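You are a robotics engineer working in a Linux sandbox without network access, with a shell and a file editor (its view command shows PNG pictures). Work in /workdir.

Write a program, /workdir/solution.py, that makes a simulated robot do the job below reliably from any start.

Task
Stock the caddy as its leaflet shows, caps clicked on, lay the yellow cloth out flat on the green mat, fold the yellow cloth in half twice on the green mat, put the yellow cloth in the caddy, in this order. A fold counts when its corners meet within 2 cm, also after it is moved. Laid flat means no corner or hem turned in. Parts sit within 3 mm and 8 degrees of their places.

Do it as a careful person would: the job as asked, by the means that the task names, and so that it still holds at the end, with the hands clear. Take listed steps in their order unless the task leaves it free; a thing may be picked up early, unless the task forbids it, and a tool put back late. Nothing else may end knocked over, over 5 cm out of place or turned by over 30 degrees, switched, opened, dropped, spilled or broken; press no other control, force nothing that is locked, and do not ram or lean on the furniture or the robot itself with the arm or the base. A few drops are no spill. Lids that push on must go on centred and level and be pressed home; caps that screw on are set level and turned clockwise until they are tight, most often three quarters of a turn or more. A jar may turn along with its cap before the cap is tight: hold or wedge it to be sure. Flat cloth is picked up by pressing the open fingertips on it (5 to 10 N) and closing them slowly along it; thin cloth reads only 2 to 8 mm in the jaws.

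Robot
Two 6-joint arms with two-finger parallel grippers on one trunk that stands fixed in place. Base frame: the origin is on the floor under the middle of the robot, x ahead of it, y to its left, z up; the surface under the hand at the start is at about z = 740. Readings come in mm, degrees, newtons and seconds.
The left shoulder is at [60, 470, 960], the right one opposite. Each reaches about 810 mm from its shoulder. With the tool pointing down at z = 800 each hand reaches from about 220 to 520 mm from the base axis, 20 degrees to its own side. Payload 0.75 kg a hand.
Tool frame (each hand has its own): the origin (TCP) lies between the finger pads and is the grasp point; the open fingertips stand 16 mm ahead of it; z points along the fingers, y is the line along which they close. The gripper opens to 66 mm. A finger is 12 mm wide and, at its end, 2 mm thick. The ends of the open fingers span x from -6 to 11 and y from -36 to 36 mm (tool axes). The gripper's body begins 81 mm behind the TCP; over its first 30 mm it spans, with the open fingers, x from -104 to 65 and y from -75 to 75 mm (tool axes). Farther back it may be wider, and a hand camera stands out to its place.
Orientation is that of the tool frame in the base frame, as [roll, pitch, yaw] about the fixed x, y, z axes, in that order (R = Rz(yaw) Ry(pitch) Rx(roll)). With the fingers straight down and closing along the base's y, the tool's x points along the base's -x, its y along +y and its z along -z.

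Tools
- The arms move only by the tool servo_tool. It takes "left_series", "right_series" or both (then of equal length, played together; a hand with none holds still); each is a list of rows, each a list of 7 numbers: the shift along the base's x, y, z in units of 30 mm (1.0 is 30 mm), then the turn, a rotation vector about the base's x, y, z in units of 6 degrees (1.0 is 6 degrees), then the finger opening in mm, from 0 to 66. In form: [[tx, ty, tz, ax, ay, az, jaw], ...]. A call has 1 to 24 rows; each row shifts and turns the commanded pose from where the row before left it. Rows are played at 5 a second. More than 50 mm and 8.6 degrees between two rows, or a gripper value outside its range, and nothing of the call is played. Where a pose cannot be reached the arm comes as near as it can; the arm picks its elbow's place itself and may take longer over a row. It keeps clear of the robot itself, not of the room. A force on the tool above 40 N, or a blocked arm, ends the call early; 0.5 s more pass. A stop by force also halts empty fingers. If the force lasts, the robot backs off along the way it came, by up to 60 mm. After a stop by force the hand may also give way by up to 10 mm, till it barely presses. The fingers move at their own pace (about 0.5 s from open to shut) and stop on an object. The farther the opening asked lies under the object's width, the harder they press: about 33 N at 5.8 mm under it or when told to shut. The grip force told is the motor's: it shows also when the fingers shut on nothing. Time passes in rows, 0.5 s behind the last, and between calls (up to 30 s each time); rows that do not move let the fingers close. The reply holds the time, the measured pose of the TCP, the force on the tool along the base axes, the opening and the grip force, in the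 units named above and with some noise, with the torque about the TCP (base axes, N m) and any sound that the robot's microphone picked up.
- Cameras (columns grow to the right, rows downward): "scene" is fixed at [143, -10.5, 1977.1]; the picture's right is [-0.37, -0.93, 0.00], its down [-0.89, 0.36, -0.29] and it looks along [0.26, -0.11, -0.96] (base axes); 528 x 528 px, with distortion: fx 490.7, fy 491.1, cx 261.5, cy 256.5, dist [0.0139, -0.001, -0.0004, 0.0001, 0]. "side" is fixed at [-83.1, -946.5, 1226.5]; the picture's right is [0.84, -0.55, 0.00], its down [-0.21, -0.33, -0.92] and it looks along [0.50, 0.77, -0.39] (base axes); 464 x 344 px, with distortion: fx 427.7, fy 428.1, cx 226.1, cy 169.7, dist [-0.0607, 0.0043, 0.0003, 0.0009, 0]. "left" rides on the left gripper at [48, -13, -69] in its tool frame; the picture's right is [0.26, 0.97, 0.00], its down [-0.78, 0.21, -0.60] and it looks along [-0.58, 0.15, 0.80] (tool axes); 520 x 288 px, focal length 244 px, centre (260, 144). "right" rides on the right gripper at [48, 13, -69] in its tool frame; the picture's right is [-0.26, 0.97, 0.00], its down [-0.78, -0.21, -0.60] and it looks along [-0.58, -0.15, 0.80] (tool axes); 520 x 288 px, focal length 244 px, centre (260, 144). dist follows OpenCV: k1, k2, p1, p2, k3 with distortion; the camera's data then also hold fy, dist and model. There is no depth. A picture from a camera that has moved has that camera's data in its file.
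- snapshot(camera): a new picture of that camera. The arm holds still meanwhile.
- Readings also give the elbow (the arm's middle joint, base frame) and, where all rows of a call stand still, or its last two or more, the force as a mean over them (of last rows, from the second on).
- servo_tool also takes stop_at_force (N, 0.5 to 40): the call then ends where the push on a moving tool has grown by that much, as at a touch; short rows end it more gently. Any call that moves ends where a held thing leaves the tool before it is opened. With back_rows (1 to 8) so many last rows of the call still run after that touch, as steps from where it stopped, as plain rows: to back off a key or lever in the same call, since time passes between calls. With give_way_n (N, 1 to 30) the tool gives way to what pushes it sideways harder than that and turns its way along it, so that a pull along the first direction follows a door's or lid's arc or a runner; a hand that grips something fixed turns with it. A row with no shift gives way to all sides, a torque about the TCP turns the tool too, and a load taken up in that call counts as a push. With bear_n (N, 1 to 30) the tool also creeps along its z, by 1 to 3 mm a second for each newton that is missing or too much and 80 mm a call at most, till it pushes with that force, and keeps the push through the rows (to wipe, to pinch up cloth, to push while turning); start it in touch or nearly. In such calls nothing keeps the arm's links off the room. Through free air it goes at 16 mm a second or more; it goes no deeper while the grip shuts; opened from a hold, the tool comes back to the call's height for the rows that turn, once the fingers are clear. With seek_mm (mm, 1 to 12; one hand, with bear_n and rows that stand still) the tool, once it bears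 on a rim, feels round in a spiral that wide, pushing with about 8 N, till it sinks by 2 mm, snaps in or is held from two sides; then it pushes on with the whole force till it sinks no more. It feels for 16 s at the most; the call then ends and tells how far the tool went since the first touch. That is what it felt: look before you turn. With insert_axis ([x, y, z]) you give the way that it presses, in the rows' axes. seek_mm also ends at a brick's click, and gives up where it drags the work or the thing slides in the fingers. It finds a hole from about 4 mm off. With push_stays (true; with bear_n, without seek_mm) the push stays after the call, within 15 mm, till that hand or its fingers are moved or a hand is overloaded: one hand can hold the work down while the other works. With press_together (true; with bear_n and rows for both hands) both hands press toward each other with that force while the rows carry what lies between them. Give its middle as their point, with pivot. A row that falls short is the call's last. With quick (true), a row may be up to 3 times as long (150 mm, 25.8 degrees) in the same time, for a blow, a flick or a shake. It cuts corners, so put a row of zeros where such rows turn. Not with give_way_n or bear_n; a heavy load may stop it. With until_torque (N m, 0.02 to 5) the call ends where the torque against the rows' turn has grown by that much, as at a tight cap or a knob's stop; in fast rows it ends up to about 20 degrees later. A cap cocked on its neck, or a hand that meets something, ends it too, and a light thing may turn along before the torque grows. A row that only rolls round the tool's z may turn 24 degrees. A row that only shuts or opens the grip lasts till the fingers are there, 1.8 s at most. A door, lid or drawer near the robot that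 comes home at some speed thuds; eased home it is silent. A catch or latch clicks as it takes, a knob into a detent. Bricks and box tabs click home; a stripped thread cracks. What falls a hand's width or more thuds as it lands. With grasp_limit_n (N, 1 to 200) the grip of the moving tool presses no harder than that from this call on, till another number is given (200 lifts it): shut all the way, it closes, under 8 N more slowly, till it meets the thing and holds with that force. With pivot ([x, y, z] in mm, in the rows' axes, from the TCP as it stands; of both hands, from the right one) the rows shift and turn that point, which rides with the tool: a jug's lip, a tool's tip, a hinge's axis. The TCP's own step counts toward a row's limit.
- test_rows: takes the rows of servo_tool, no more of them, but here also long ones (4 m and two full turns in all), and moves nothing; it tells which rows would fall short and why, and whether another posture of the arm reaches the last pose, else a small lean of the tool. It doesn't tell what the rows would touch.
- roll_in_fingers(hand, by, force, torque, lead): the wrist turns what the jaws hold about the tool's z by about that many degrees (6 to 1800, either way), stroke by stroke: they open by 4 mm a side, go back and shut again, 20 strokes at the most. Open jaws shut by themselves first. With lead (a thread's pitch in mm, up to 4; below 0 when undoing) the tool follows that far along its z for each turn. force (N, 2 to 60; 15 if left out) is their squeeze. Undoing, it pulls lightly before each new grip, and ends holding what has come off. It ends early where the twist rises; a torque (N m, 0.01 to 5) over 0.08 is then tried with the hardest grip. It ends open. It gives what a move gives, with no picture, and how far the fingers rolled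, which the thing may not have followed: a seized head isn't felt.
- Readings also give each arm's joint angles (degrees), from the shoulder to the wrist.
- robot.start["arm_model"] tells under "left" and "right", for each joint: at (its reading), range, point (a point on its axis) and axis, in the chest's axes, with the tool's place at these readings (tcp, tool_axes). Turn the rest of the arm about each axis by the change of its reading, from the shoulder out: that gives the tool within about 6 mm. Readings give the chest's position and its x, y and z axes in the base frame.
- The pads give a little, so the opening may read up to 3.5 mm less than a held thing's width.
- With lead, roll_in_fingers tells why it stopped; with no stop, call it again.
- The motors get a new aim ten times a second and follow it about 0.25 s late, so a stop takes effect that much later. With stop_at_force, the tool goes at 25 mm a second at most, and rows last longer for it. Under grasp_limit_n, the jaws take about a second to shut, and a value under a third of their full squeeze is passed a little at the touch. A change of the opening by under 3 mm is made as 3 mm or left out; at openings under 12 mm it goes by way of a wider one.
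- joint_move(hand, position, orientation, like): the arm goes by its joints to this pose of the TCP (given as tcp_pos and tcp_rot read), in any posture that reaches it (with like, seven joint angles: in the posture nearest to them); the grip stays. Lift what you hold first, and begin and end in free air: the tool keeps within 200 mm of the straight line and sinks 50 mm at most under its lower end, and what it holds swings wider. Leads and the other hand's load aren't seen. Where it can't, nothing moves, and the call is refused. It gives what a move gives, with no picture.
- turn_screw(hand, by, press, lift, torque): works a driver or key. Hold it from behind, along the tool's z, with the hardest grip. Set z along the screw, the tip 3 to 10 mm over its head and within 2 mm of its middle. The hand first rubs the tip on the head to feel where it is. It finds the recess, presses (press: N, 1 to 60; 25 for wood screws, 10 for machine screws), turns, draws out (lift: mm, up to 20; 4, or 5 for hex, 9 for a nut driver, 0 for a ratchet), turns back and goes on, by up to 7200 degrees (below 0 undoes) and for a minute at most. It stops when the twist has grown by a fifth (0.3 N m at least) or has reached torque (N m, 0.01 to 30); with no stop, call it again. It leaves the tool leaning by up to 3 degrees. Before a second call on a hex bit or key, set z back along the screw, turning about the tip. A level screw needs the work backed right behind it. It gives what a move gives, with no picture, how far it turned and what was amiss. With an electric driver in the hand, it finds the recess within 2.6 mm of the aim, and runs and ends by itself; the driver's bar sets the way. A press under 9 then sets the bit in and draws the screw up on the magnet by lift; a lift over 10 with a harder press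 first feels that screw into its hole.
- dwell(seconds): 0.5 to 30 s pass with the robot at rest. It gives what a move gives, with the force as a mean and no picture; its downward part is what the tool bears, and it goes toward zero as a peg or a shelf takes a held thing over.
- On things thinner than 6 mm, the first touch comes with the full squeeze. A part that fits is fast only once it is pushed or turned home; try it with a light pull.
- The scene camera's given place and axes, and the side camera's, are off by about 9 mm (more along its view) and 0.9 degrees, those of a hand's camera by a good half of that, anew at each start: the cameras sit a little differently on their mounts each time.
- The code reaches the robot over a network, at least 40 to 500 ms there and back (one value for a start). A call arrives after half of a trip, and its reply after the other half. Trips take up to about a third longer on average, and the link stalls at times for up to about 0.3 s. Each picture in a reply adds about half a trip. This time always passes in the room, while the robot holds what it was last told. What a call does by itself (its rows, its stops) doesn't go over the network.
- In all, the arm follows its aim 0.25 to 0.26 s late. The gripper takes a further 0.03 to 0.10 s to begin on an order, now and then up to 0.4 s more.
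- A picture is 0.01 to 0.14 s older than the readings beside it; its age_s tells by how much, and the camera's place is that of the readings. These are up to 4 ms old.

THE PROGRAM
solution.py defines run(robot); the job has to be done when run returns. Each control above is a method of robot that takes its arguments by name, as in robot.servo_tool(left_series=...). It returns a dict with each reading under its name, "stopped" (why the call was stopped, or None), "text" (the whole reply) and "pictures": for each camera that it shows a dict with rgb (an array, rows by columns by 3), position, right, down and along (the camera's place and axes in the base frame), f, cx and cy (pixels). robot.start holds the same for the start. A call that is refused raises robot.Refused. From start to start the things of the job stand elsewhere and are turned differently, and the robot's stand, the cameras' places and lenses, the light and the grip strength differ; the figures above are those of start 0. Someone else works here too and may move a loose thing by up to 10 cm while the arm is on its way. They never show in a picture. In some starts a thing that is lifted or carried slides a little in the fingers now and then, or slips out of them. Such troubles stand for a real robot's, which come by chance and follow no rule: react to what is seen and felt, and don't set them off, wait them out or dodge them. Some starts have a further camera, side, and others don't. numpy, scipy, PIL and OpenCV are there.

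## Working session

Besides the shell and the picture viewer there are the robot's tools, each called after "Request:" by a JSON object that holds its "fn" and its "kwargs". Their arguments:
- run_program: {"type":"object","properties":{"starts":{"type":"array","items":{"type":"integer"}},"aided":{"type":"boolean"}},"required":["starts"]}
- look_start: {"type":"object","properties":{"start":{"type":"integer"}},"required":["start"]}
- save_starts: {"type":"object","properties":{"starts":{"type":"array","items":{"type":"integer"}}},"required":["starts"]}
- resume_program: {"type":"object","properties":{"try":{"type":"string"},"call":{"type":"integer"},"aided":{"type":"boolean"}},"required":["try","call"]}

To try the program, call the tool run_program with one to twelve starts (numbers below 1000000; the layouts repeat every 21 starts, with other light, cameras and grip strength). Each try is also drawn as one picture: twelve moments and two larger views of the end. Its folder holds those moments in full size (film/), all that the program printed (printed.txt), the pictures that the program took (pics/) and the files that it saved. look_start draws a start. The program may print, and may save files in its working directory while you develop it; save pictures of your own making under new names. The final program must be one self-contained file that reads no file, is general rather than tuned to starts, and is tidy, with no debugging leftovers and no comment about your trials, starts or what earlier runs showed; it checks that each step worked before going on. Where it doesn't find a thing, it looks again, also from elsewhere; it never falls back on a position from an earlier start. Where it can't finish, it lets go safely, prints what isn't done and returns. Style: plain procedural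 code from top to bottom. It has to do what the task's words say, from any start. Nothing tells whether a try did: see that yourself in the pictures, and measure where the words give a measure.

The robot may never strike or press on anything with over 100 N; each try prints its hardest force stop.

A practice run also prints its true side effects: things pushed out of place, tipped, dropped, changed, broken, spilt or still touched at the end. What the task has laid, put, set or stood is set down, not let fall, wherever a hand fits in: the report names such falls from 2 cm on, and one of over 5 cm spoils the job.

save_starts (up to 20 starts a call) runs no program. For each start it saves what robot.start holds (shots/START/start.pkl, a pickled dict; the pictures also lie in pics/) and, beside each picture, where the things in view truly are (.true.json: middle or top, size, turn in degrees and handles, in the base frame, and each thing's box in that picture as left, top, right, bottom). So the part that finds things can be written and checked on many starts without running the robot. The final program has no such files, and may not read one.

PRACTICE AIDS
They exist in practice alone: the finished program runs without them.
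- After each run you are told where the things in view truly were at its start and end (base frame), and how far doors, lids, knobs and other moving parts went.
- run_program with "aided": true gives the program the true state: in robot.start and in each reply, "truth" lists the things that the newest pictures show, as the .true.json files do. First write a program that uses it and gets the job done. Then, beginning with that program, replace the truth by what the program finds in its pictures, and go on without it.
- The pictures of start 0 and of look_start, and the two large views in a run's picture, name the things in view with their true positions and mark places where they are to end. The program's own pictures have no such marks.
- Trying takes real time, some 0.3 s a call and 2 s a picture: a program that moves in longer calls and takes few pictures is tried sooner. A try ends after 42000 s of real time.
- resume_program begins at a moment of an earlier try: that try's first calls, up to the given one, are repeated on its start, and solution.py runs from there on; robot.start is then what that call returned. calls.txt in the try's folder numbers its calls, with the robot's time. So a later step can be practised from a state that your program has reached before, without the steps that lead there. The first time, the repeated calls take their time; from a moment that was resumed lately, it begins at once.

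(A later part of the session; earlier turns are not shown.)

Request:
{"fn": "run_program", "kwargs": {"starts": [128,129,130,133,134,137,139,141,142,144,148,150], "aided": true}}

```text
start 128: the program ran to its end; ended at 414 s after 246 calls; force stops 0; side effects: none; picture: runs/076_start128/film.png
truly, at the start (base frame, mm): blue spray bottle middle [427.0, 68.0, 793.0], turned 163.0 degrees; swab tube middle [472.0, -370.0, 781.0], turned -32.0 degrees; yellow dusting brush middle [280.0, -174.0, 785.0], turned -78.0 degrees; red air puffer middle [368.0, -4.0, 796.0], turned 71.0 degrees; orange spray cap middle [292.0, -382.0, 752.0], turned -180.0 degrees; green swab lid middle [316.0, -304.0, 748.0], turned 39.0 degrees; yellow cloth middle [538.0, 10.0, 758.0], its own corners [[502.0, 43.0, 741.0], [480.0, -34.0, 747.0], [645.0, -58.0, 741.0], [556.0, 65.0, 741.0]], 24% lying open; green mat top [574.0, 65.0, 740.0], turned -90.0 degrees; caddy top [471.0, -210.0, 744.0], turned -90.0 degrees; white cleaning caddy middle [500.0, -210.0, 754.0], turned -90.0 degrees
truly, at the end (base frame, mm): blue spray bottle middle [599.0, -140.0, 797.0], turned 153.0 degrees; swab tube middle [599.0, -189.0, 785.0], turned 41.0 degrees; yellow dusting brush middle [599.0, -231.0, 789.0], turned -89.0 degrees; red air puffer middle [598.0, -279.0, 800.0], turned 60.0 degrees; orange spray cap middle [599.0, -140.0, 842.0], turned -139.0 degrees; green swab lid middle [599.0, -189.0, 824.0], turned 139.0 degrees; yellow cloth middle [538.0, 10.0, 758.0], its own corners [[502.0, 43.0, 741.0], [480.0, -34.0, 747.0], [645.0, -58.0, 741.0], [556.0, 65.0, 741.0]], 24% lying open; green mat top [574.0, 65.0, 740.0], turned -90.0 degrees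; caddy top [468.0, -210.0, 744.0], turned -90.0 degrees; caddy leaflet middle [767.0, -165.0, 873.0], turned -94.0 degrees; white cleaning caddy middle [497.0, -210.0, 754.0], turned -90.0 degrees; white data lead middle [392.0, 772.0, 743.0]; blue network lead middle [467.0, 773.0, 743.0]
[67 114s] The bottle is in its place.
[110 180s] The tube is in its place.
[145 239s] The brush is in its place.
[178 299s] The puffer is in its place.
[207 350s] The lid is in its place.
[244 412s] The cap is in its place.
[246 413s] bo1 tu0 tu1 br1 pu1 li1 ca1

start 129: the program ran to its end; ended at 350 s after 257 calls; force stops 0; side effects: none; picture: runs/076_start129/film.png
truly, at the start (base frame, mm): blue spray bottle middle [374.0, -201.0, 793.0], turned 73.0 degrees; swab tube middle [353.0, -400.0, 781.0], turned -75.0 degrees; yellow dusting brush middle [367.0, -288.0, 785.0], turned -96.0 degrees; red air puffer middle [504.0, -71.0, 796.0], turned 70.0 degrees; orange spray cap middle [372.0, 80.0, 752.0], turned 139.0 degrees; green swab lid middle [482.0, -410.0, 748.0], turned -130.0 degrees; yellow cloth middle [565.0, 8.0, 758.0], its own corners [[520.0, 42.0, 741.0], [475.0, -22.0, 754.0], [668.0, -53.0, 741.0], [560.0, 66.0, 755.0]], 27% lying open; green mat top [624.0, 15.0, 740.0], turned -90.0 degrees; caddy top [521.0, -260.0, 744.0], turned -90.0 degrees; white cleaning caddy middle [550.0, -260.0, 754.0], turned -90.0 degrees
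truly, at the end (base frame, mm): blue spray bottle middle [651.0, -190.0, 797.0], turned 121.0 degrees; swab tube middle [651.0, -238.0, 785.0], turned -120.0 degrees; yellow dusting brush middle [649.0, -281.0, 789.0], turned -91.0 degrees; red air puffer middle [648.0, -328.0, 800.0], turned 76.0 degrees; orange spray cap middle [651.0, -190.0, 842.0], turned 75.0 degrees; green swab lid middle [651.0, -238.0, 824.0], turned 117.0 degrees; yellow cloth middle [565.0, 8.0, 758.0], its own corners [[520.0, 42.0, 741.0], [475.0, -22.0, 754.0], [668.0, -53.0, 741.0], [560.0, 66.0, 755.0]], 27% lying open; green mat top [624.0, 15.0, 740.0], turned -90.0 degrees; caddy top [519.0, -258.0, 744.0], turned -91.0 degrees; white cleaning caddy middle [548.0, -259.0, 754.0], turned -91.0 degrees; caddy leaflet middle [821.0, -229.0, 873.0], turned -93.0 degrees; white data lead middle [442.0, 722.0, 743.0]; blue network lead middle [517.0, 723.0, 743.0]
[69 93s] The bottle is in its place.
[103 138s] The tube is in its place.
[135 181s] The brush is in its place.
[195 262s] The puffer is in its place.
[224 305s] The lid is in its place.
[255 349s] The cap is in its place.
[257 350s] bo1 tu1 br1 pu1 pu0 pu1 li1 ca1

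start 130: the program ran to its end; ended at 326 s after 230 calls; force stops 0; side effects: none; picture: runs/076_start130/film.png
truly, at the start (base frame, mm): blue spray bottle middle [310.0, -376.0, 793.0], turned -63.0 degrees; swab tube middle [397.0, -416.0, 781.0], turned -2.0 degrees; yellow dusting brush middle [303.0, -288.0, 785.0], turned -66.0 degrees; red air puffer middle [411.0, -2.0, 796.0], turned -20.0 degrees; orange spray cap middle [307.0, -137.0, 752.0], turned -124.0 degrees; green swab lid middle [477.0, -122.0, 748.0], turned -169.0 degrees; yellow cloth middle [511.0, -10.0, 758.0], its own corners [[455.0, 13.0, 743.0], [451.0, -64.0, 746.0], [619.0, -69.0, 741.0], [525.0, 52.0, 741.0]], 24% lying open; green mat top [574.0, 15.0, 740.0], turned -90.0 degrees; caddy top [471.0, -260.0, 744.0], turned -90.0 degrees; white cleaning caddy middle [500.0, -260.0, 754.0], turned -90.0 degrees; brass thumb nut middle [357.0, -570.0, 750.0], turned -90.0 degrees; caddy leaflet middle [774.0, -210.0, 873.0], turned -90.0 degrees; burnt processor middle [262.0, -583.0, 755.0], turned -90.0 degrees
truly, at the end (base frame, mm): blue spray bottle middle [601.0, -190.0, 797.0], turned 5.0 degrees; swab tube middle [602.0, -238.0, 785.0], turned 78.0 degrees; yellow dusting brush middle [602.0, -280.0, 789.0], turned -90.0 degrees; red air puffer middle [602.0, -328.0, 800.0], turned -30.0 degrees; orange spray cap middle [601.0, -190.0, 842.0], turned 167.0 degrees; green swab lid middle [602.0, -238.0, 824.0], turned 163.0 degrees; yellow cloth middle [511.0, -10.0, 758.0], its own corners [[455.0, 13.0, 743.0], [451.0, -64.0, 746.0], [619.0, -69.0, 741.0], [525.0, 52.0, 741.0]], 24% lying open; green mat top [574.0, 15.0, 740.0],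 turned -90.0 degrees; caddy top [471.0, -260.0, 744.0], turned -90.0 degrees; caddy leaflet middle [774.0, -210.0, 873.0], turned -90.0 degrees; white cleaning caddy middle [500.0, -260.0, 754.0], turned -90.0 degrees; white data lead middle [392.0, 722.0, 743.0]; blue network lead middle [467.0, 723.0, 743.0]
[66 93s] The bottle is in its place.
[98 138s] The tube is in its place.
[131 185s] The brush is in its place.
[164 236s] The puffer is in its place.
[194 278s] The lid is in its place.
[228 325s] The cap is in its place.
[230 326s] bo1 tu1 br1 pu1 li1 ca1

start 133: the program ran to its end; ended at 371 s after 249 calls; force stops 0; side effects: none; picture: runs/076_start133/film.png
truly, at the start (base frame, mm): blue spray bottle middle [301.0, -373.0, 793.0], turned -42.0 degrees; swab tube middle [459.0, -466.0, 781.0], turned 52.0 degrees; yellow dusting brush middle [287.0, -252.0, 785.0], turned -84.0 degrees; red air puffer middle [358.0, 7.0, 796.0], turned 175.0 degrees; orange spray cap middle [387.0, -417.0, 752.0], turned 33.0 degrees; green swab lid middle [330.0, -227.0, 748.0], turned -19.0 degrees; yellow cloth middle [488.0, 7.0, 757.0], its own corners [[452.0, 72.0, 741.0], [431.0, -51.0, 750.0], [536.0, -78.0, 741.0], [547.0, 57.0, 741.0]], 30% lying open; green mat top [574.0, 16.0, 740.0], turned -90.0 degrees; caddy top [471.0, -260.0, 744.0], turned -90.0 degrees; white cleaning caddy middle [500.0, -260.0, 754.0], turned -90.0 degrees; caddy leaflet middle [775.0, -227.0, 873.0], turned -90.0 degrees; brass thumb nut middle [357.0, -570.0, 750.0], turned -90.0 degrees; finned aluminium block middle [447.0, -598.0, 757.0], turned -86.0 degrees; burnt processor middle [262.0, -583.0, 755.0], turned -90.0 degrees; pink chip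 rest middle [262.0, -583.0, 746.0], turned -90.0 degrees
truly, at the end (base frame, mm): blue spray bottle middle [602.0, -190.0, 797.0], turned 23.0 degrees; swab tube middle [603.0, -238.0, 785.0], turned 124.0 degrees; yellow dusting brush middle [602.0, -280.0, 789.0], turned -92.0 degrees; red air puffer middle [603.0, -328.0, 800.0], turned 164.0 degrees; orange spray cap middle [602.0, -190.0, 842.0], turned 131.0 degrees; green swab lid middle [603.0, -238.0, 824.0], turned 59.0 degrees; yellow cloth middle [488.0, 7.0, 757.0], its own corners [[452.0, 72.0, 741.0], [431.0, -51.0, 750.0], [536.0, -78.0, 741.0], [547.0, 57.0, 741.0]], 30% lying open; green mat top [574.0, 16.0, 740.0], turned -90.0 degrees; caddy top [471.0, -260.0, 744.0], turned -90.0 degrees; caddy leaflet middle [775.0, -227.0, 873.0], turned -90.0 degrees; white cleaning caddy middle [500.0, -260.0, 754.0], turned -90.0 degrees
[66 100s] The bottle is in its place.
[98 146s] The tube is in its place.
[133 198s] The brush is in its place.
[181 271s] The puffer is in its place.
[213 319s] The lid is in its place.
[247 370s] The cap is in its place.
[249 371s] bo1 tu1 br1 pu0 pu1 li1 ca1

start 134: the program ran to its end; ended at 393 s after 325 calls; force stops 0; side effects: none; picture: runs/076_start134/film.png
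truly, at the start (base frame, mm): blue spray bottle middle [303.0, -392.0, 793.0], turned -68.0 degrees; swab tube middle [377.0, -478.0, 781.0], turned 148.0 degrees; yellow dusting brush middle [289.0, -313.0, 785.0], turned -108.0 degrees; red air puffer middle [421.0, -72.0, 796.0], turned 39.0 degrees; orange spray cap middle [476.0, -424.0, 752.0], turned -19.0 degrees; green swab lid middle [325.0, -156.0, 748.0], turned -5.0 degrees; yellow cloth middle [438.0, 36.0, 756.0], its own corners [[408.0, 75.0, 741.0], [354.0, 34.0, 748.0], [512.0, -74.0, 741.0], [478.0, 84.0, 746.0]], 26% lying open; green mat top [574.0, 15.0, 740.0], turned -90.0 degrees; caddy top [471.0, -260.0, 744.0], turned -90.0 degrees; white cleaning caddy middle [500.0, -260.0, 754.0], turned -90.0 degrees; brass thumb nut middle [357.0, -570.0, 750.0], turned -90.0 degrees; finned aluminium block middle [447.0, -598.0, 757.0], turned -86.0 degrees; caddy leaflet middle [773.0, -244.0, 873.0], turned -91.0 degrees; burnt processor middle [262.0, -583.0, 755.0], turned -90.0 degrees; brass thumb nut middle [357.0, -626.0, 750.0], turned -90.0 degrees; pink chip rest middle [262.0, -583.0, 746.0], turned -90.0 degrees
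truly, at the end (base frame, mm): blue spray bottle middle [603.0, -185.0, 797.0], turned 4.0 degrees; swab tube middle [604.0, -233.0, 785.0], turned -104.0 degrees; yellow dusting brush middle [605.0, -275.0, 789.0], turned -89.0 degrees; red air puffer middle [606.0, -323.0, 800.0], turned 46.0 degrees; orange spray cap middle [603.0, -185.0, 842.0], turned -71.0 degrees; green swab lid middle [604.0, -233.0, 824.0], turned 80.0 degrees; yellow cloth middle [438.0, 36.0, 756.0], its own corners [[408.0, 75.0, 741.0], [354.0, 34.0, 748.0], [512.0, -74.0, 741.0], [478.0, 84.0, 746.0]], 26% lying open; green mat top [574.0, 15.0, 740.0], turned -90.0 degrees; caddy top [474.0, -257.0, 744.0], turned -89.0 degrees; caddy leaflet middle [773.0, -244.0, 873.0], turned -91.0 degrees; white cleaning caddy middle [503.0, -257.0, 754.0], turned -89.0 degrees; white data lead middle [392.0, 722.0, 743.0]; blue network lead middle [467.0, 723.0, 743.0]
[83 100s] The bottle is in its place.
[118 144s] The tube is in its place.
[151 184s] The brush is in its place.
[261 312s] the puffer could not be put in its place
[292 353s] The lid is in its place.
[323 392s] The cap is in its place.
[325 393s] bo0 bo1 tu1 br1 pu0 li1 ca1

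start 137: the program ran to its end; ended at 309 s after 247 calls; force stops 0; side effects: none; picture: runs/076_start137/film.png
truly, at the start (base frame, mm): blue spray bottle middle [450.0, 74.0, 793.0], turned 150.0 degrees; swab tube middle [314.0, -292.0, 781.0], turned -127.0 degrees; yellow dusting brush middle [338.0, -154.0, 785.0], turned -86.0 degrees; red air puffer middle [304.0, -84.0, 796.0], turned 10.0 degrees; orange spray cap middle [395.0, -321.0, 752.0], turned 42.0 degrees; green swab lid middle [393.0, -373.0, 748.0], turned -87.0 degrees; yellow cloth middle [474.0, 16.0, 760.0], its own corners [[421.0, 87.0, 741.0], [416.0, -20.0, 741.0], [573.0, -9.0, 741.0], [467.0, 85.0, 751.0]], 26% lying open; green mat top [574.0, 115.0, 740.0], turned -90.0 degrees; caddy top [471.0, -160.0, 744.0], turned -90.0 degrees; white cleaning caddy middle [500.0, -160.0, 754.0], turned -90.0 degrees
truly, at the end (base frame, mm): blue spray bottle middle [600.0, -90.0, 797.0], turned 126.0 degrees; swab tube middle [600.0, -139.0, 785.0], turned -55.0 degrees; yellow dusting brush middle [600.0, -181.0, 789.0], turned -90.0 degrees; red air puffer middle [600.0, -228.0, 800.0], turned 43.0 degrees; orange spray cap middle [600.0, -90.0, 842.0], turned 137.0 degrees; green swab lid middle [600.0, -139.0, 824.0], turned -91.0 degrees; yellow cloth middle [475.0, 20.0, 758.0], its own corners [[419.0, 89.0, 741.0], [415.0, -21.0, 741.0], [573.0, -9.0, 741.0], [461.0, 78.0, 745.0]], 28% lying open; green mat top [574.0, 115.0, 740.0], turned -90.0 degrees; caddy top [469.0, -161.0, 744.0], turned -90.0 degrees; caddy leaflet middle [775.0, -113.0, 873.0], turned -90.0 degrees; white cleaning caddy middle [498.0, -161.0, 754.0], turned -90.0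 degrees
[71 88s] The bottle is in its place.
[103 127s] The tube is in its place.
[136 167s] The brush is in its place.
[169 213s] The puffer is in its place.
[210 263s] The lid is in its place.
[245 308s] The cap is in its place.
[247 309s] bo1 tu1 br1 pu1 li0 li1 ca1

start 139: the program ran to its end; ended at 323 s after 231 calls; force stops 0; side effects: none; picture: runs/076_start139/film.png
truly, at the start (base frame, mm): blue spray bottle middle [504.0, 34.0, 793.0], turned 24.0 degrees; swab tube middle [326.0, -223.0, 781.0], turned 152.0 degrees; yellow dusting brush middle [424.0, -403.0, 785.0], turned -61.0 degrees; red air puffer middle [382.0, -82.0, 796.0], turned 68.0 degrees; orange spray cap middle [317.0, -281.0, 752.0], turned 94.0 degrees; green swab lid middle [374.0, -415.0, 748.0], turned -58.0 degrees; yellow cloth middle [426.0, 8.0, 758.0], its own corners [[401.0, 60.0, 741.0], [340.0, 4.0, 748.0], [508.0, -81.0, 741.0], [476.0, 65.0, 763.0]], 27% lying open; green mat top [574.0, 16.0, 740.0], turned -90.0 degrees; caddy top [471.0, -260.0, 744.0], turned -90.0 degrees; white cleaning caddy middle [500.0, -260.0, 754.0], turned -90.0 degrees; caddy leaflet middle [753.0, -246.0, 873.0], turned -90.0 degrees; brass thumb nut middle [357.0, -570.0, 750.0], turned -90.0 degrees
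truly, at the end (base frame, mm): blue spray bottle middle [600.0, -189.0, 797.0], turned -9.0 degrees; swab tube middle [601.0, -237.0, 785.0], turned -165.0 degrees; yellow dusting brush middle [601.0, -279.0, 789.0], turned 90.0 degrees; red air puffer middle [600.0, -327.0, 800.0], turned 79.0 degrees; orange spray cap middle [600.0, -189.0, 842.0], turned 163.0 degrees; green swab lid middle [601.0, -237.0, 824.0], turned 75.0 degrees; yellow cloth middle [428.0, 9.0, 757.0], its own corners [[401.0, 60.0, 741.0], [340.0, 4.0, 748.0], [508.0, -81.0, 741.0], [488.0, 74.0, 741.0]], 30% lying open; green mat top [574.0, 16.0, 740.0], turned -90.0 degrees; caddy top [470.0, -260.0, 744.0], turned -90.0 degrees; caddy leaflet middle [753.0, -246.0, 873.0], turned -90.0 degrees; white cleaning caddy middle [499.0, -260.0, 754.0], turned -90.0 degrees; white data lead middle [392.0, 722.0, 743.0]; blue network lead middle [467.0, 723.0, 743.0]
[67 93s] The bottle is in its place.
[99 135s] The tube is in its place.
[132 182s] The brush is in its place.
[164 231s] The puffer is in its place.
[195 276s] The lid is in its place.
[229 322s] The cap is in its place.
[231 322s] bo1 tu1 br1 pu1 li1 ca1

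start 141: the program ran to its end; ended at 341 s after 247 calls; force stops 0; side effects: none; picture: runs/076_start141/film.png
truly, at the start (base frame, mm): blue spray bottle middle [283.0, -411.0, 793.0], turned 3.0 degrees; swab tube middle [311.0, -313.0, 781.0], turned 9.0 degrees; yellow dusting brush middle [306.0, -249.0, 785.0], turned -104.0 degrees; red air puffer middle [370.0, 14.0, 796.0], turned -150.0 degrees; orange spray cap middle [453.0, -416.0, 752.0], turned -160.0 degrees; green swab lid middle [318.0, -465.0, 748.0], turned 35.0 degrees; yellow cloth middle [495.0, -28.0, 756.0], its own corners [[451.0, 11.0, 741.0], [421.0, -64.0, 752.0], [611.0, -95.0, 741.0], [497.0, 40.0, 741.0]], 27% lying open; green mat top [574.0, 15.0, 740.0], turned -90.0 degrees; caddy top [471.0, -260.0, 744.0], turned -90.0 degrees; white cleaning caddy middle [500.0, -260.0, 754.0], turned -90.0 degrees; caddy leaflet middle [767.0, -177.0, 873.0], turned -90.0 degrees
truly, at the end (base frame, mm): blue spray bottle middle [601.0, -190.0, 797.0], turned -42.0 degrees; swab tube middle [602.0, -237.0, 785.0], turned -33.0 degrees; yellow dusting brush middle [602.0, -279.0, 789.0], turned -92.0 degrees; red air puffer middle [601.0, -327.0, 800.0], turned -165.0 degrees; orange spray cap middle [601.0, -190.0, 842.0], turned -77.0 degrees; green swab lid middle [602.0, -237.0, 824.0], turned -169.0 degrees; yellow cloth middle [495.0, -28.0, 756.0], its own corners [[451.0, 11.0, 741.0], [421.0, -64.0, 752.0], [611.0, -95.0, 741.0], [497.0, 40.0, 741.0]], 27% lying open; green mat top [574.0, 15.0, 740.0], turned -90.0 degrees; caddy top [471.0, -260.0, 744.0], turned -90.0 degrees; caddy leaflet middle [767.0, -177.0, 873.0], turned -90.0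 degrees; white cleaning caddy middle [500.0, -260.0, 754.0], turned -90.0 degrees; white data lead middle [392.0, 722.0, 743.0]; blue network lead middle [467.0, 723.0, 743.0]
[67 92s] The bottle is in its place.
[100 136s] The tube is in its place.
[133 180s] The brush is in its place.
[178 245s] The puffer is in its place.
[210 293s] The lid is in its place.
[245 339s] The cap is in its place.
[247 340s] bo1 tu1 br1 pu0 pu1 li1 ca1

start 142: the program ran to its end; ended at 398 s after 228 calls; force stops 0; side effects: none; picture: runs/076_start142/film.png
truly, at the start (base frame, mm): blue spray bottle middle [402.0, 65.0, 793.0], turned -27.0 degrees; swab tube middle [342.0, -444.0, 781.0], turned -171.0 degrees; yellow dusting brush middle [293.0, -222.0, 785.0], turned -125.0 degrees; red air puffer middle [281.0, -431.0, 796.0], turned -151.0 degrees; orange spray cap middle [311.0, -95.0, 752.0], turned -60.0 degrees; green swab lid middle [319.0, -294.0, 748.0], turned 33.0 degrees; yellow cloth middle [491.0, -20.0, 756.0], its own corners [[432.0, 7.0, 741.0], [425.0, -73.0, 742.0], [623.0, -31.0, 741.0], [476.0, 47.0, 742.0]], 28% lying open; green mat top [574.0, 15.0, 740.0], turned -90.0 degrees; caddy top [471.0, -260.0, 744.0], turned -90.0 degrees; white cleaning caddy middle [500.0, -260.0, 754.0], turned -90.0 degrees
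truly, at the end (base frame, mm): blue spray bottle middle [601.0, -191.0, 797.0], turned -38.0 degrees; swab tube middle [602.0, -238.0, 785.0], turned 169.0 degrees; yellow dusting brush middle [601.0, -281.0, 789.0], turned -91.0 degrees; red air puffer middle [601.0, -329.0, 800.0], turned -176.0 degrees; orange spray cap middle [601.0, -191.0, 842.0], turned -42.0 degrees; green swab lid middle [602.0, -238.0, 824.0], turned 134.0 degrees; yellow cloth middle [491.0, -20.0, 756.0], its own corners [[432.0, 7.0, 741.0], [425.0, -73.0, 742.0], [623.0, -31.0, 741.0], [476.0, 47.0, 742.0]], 28% lying open; green mat top [574.0, 15.0, 740.0], turned -90.0 degrees; caddy top [471.0, -260.0, 744.0], turned -90.0 degrees; caddy leaflet middle [768.0, -162.0, 873.0], turned -90.0 degrees; white cleaning caddy middle [500.0, -260.0, 754.0], turned -90.0 degrees; white data lead middle [392.0, 722.0, 743.0]; blue network lead middle [467.0, 723.0, 743.0]
[67 116s] The bottle is in its place.
[99 170s] The tube is in its place.
[131 223s] The brush is in its place.
[166 290s] The puffer is in its place.
[196 344s] The lid is in its place.
[226 395s] The cap is in its place.
[228 397s] bo1 tu1 br1 pu1 li1 ca1

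start 144: the program ran to its end; ended at 472 s after 280 calls; force stops 0; side effects: none; picture: runs/076_start144/film.png
truly, at the start (base frame, mm): blue spray bottle middle [466.0, -27.0, 793.0], turned 22.0 degrees; swab tube middle [385.0, -477.0, 781.0], turned -22.0 degrees; yellow dusting brush middle [287.0, -259.0, 785.0], turned -76.0 degrees; red air puffer middle [412.0, -110.0, 796.0], turned 126.0 degrees; orange spray cap middle [299.0, -171.0, 752.0], turned -25.0 degrees; green swab lid middle [335.0, -219.0, 748.0], turned 173.0 degrees; yellow cloth middle [546.0, -69.0, 759.0], its own corners [[502.0, -43.0, 741.0], [471.0, -114.0, 748.0], [657.0, -108.0, 741.0], [576.0, 3.0, 759.0]], 24% lying open; green mat top [574.0, -35.0, 740.0], turned -90.0 degrees; caddy top [471.0, -310.0, 744.0], turned -90.0 degrees; white cleaning caddy middle [500.0, -310.0, 754.0], turned -90.0 degrees; caddy leaflet middle [781.0, -257.0, 873.0], turned -89.0 degrees
truly, at the end (base frame, mm): blue spray bottle middle [594.0, -244.0, 797.0], turned 2.0 degrees; swab tube middle [592.0, -293.0, 785.0], turned 65.0 degrees; yellow dusting brush middle [590.0, -335.0, 789.0], turned -95.0 degrees; red air puffer middle [587.0, -382.0, 800.0], turned 125.0 degrees; orange spray cap middle [594.0, -244.0, 842.0], turned -120.0 degrees; green swab lid middle [592.0, -293.0, 824.0], turned -109.0 degrees; yellow cloth middle [545.0, -69.0, 758.0], its own corners [[503.0, -51.0, 741.0], [471.0, -113.0, 749.0], [657.0, -108.0, 741.0], [575.0, 3.0, 759.0]], 24% lying open; green mat top [574.0, -35.0, 740.0], turned -90.0 degrees; caddy top [460.0, -309.0, 744.0], turned -92.0 degrees; white cleaning caddy middle [488.0, -311.0, 754.0],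 turned -92.0 degrees; caddy leaflet middle [781.0, -257.0, 873.0], turned -89.0 degrees
[69 115s] The bottle is in its place.
[101 167s] The tube is in its place.
[133 221s] The brush is in its place.
[213 360s] The puffer is in its place.
[243 411s] The lid is in its place.
[278 470s] The cap is in its place.
[280 471s] bo1 tu1 br1 pu1 pu0 pu0 pu1 li1 ca1

start 148: the program ran to its end; ended at 282 s after 227 calls; force stops 0; side effects: none; picture: runs/076_start148/film.png
truly, at the start (base frame, mm): blue spray bottle middle [412.0, -444.0, 793.0], turned 9.0 degrees; swab tube middle [510.0, -413.0, 781.0], turned 136.0 degrees; yellow dusting brush middle [323.0, -205.0, 785.0], turned -73.0 degrees; red air puffer middle [404.0, 41.0, 796.0], turned -85.0 degrees; orange spray cap middle [329.0, -28.0, 752.0], turned -75.0 degrees; green swab lid middle [328.0, -149.0, 748.0], turned 165.0 degrees; yellow cloth middle [509.0, -32.0, 756.0], its own corners [[458.0, 3.0, 741.0], [438.0, -77.0, 749.0], [621.0, -75.0, 741.0], [522.0, 33.0, 741.0]], 27% lying open; green mat top [574.0, 16.0, 740.0], turned -90.0 degrees; caddy top [471.0, -260.0, 744.0], turned -90.0 degrees; white cleaning caddy middle [500.0, -260.0, 754.0], turned -90.0 degrees; caddy leaflet middle [750.0, -194.0, 873.0], turned -90.0 degrees; brass thumb nut middle [357.0, -570.0, 750.0], turned -90.0 degrees
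truly, at the end (base frame, mm): blue spray bottle middle [600.0, -190.0, 797.0], turned 92.0 degrees; swab tube middle [602.0, -238.0, 785.0], turned 170.0 degrees; yellow dusting brush middle [601.0, -280.0, 789.0], turned -91.0 degrees; red air puffer middle [601.0, -328.0, 800.0], turned -97.0 degrees; orange spray cap middle [600.0, -190.0, 842.0], turned -135.0 degrees; green swab lid middle [602.0, -238.0, 824.0], turned -143.0 degrees; yellow cloth middle [509.0, -32.0, 756.0], its own corners [[458.0, 3.0, 741.0], [438.0, -77.0, 749.0], [621.0, -75.0, 741.0], [522.0, 33.0, 741.0]], 27% lying open; green mat top [574.0, 16.0, 740.0], turned -90.0 degrees; caddy top [470.0, -260.0, 744.0], turned -90.0 degrees; caddy leaflet middle [750.0, -194.0, 873.0], turned -90.0 degrees; white cleaning caddy middle [499.0, -260.0, 754.0], turned -90.0 degrees; white data lead middle [392.0, 722.0, 743.0]; blue network lead middle [467.0, 723.0, 743.0]
[66 81s] The bottle is in its place.
[98 117s] The tube is in its place.
[131 158s] The brush is in its place.
[163 202s] The puffer is in its place.
[193 241s] The lid is in its place.
[225 281s] The cap is in its place.
[227 282s] bo1 tu1 br1 pu1 li1 ca1

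start 150: the program ran to its end; ended at 291 s after 226 calls; force stops 0; side effects: none; picture: runs/076_start150/film.png
truly, at the start (base frame, mm): blue spray bottle middle [374.0, -201.0, 793.0], turned 73.0 degrees; swab tube middle [353.0, -400.0, 781.0], turned -75.0 degrees; yellow dusting brush middle [367.0, -288.0, 785.0], turned -96.0 degrees; red air puffer middle [504.0, -71.0, 796.0], turned 70.0 degrees; orange spray cap middle [372.0, 80.0, 752.0], turned 139.0 degrees; green swab lid middle [482.0, -410.0, 748.0], turned -130.0 degrees; yellow cloth middle [565.0, 8.0, 758.0], its own corners [[520.0, 42.0, 741.0], [475.0, -22.0, 754.0], [668.0, -53.0, 741.0], [560.0, 66.0, 755.0]], 27% lying open; green mat top [624.0, 15.0, 740.0], turned -90.0 degrees; caddy top [521.0, -260.0, 744.0], turned -90.0 degrees; white cleaning caddy middle [550.0, -260.0, 754.0], turned -90.0 degrees
truly, at the end (base frame, mm): blue spray bottle middle [652.0, -190.0, 797.0], turned 122.0 degrees; swab tube middle [653.0, -238.0, 785.0], turned -1.0 degrees; yellow dusting brush middle [652.0, -280.0, 789.0], turned -89.0 degrees; red air puffer middle [651.0, -328.0, 800.0], turned 74.0 degrees; orange spray cap middle [652.0, -190.0, 842.0], turned 137.0 degrees; green swab lid middle [653.0, -238.0, 824.0], turned 117.0 degrees; yellow cloth middle [565.0, 8.0, 758.0], its own corners [[520.0, 42.0, 741.0], [475.0, -22.0, 754.0], [668.0, -53.0, 741.0], [560.0, 66.0, 755.0]], 27% lying open; green mat top [624.0, 15.0, 740.0], turned -90.0 degrees; caddy top [521.0, -260.0, 744.0], turned -90.0 degrees; caddy leaflet middle [821.0, -229.0, 873.0], turned -93.0 degrees; white cleaning caddy middle [550.0, -260.0, 754.0], turned -90.0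 degrees; white data lead middle [442.0, 722.0, 743.0]; blue network lead middle [517.0, 723.0, 743.0]
[66 82s] The bottle is in its place.
[98 122s] The tube is in its place.
[130 161s] The brush is in its place.
[164 211s] The puffer is in its place.
[193 250s] The lid is in its place.
[224 291s] The cap is in its place.
[226 291s] bo1 tu1 br1 pu1 li1 ca1
```

```bash
cd /workdir && ls runs | tail -30 && wc -l src/*.py
```

```text
073_start146
073_start147
073_start148
073_start149
073_start150
074_start141
075_start128
075_start129
075_start130
075_start133
075_start134
075_start137
075_start139
075_start141
075_start142
075_start144
075_start148
075_start150
076_start128
076_start129
076_start130
076_start133
076_start134
076_start137
076_start139
076_start141
076_start142
076_start144
076_start148
076_start150
   275 src/calib.py
    81 src/cam.py
   367 src/cloth.py
   575 src/fold.py
   107 src/kin.py
    51 src/main.py
   175 src/motion.py
   205 src/parts.py
   527 src/stock.py
    78 src/survey.py
  2441 total
```

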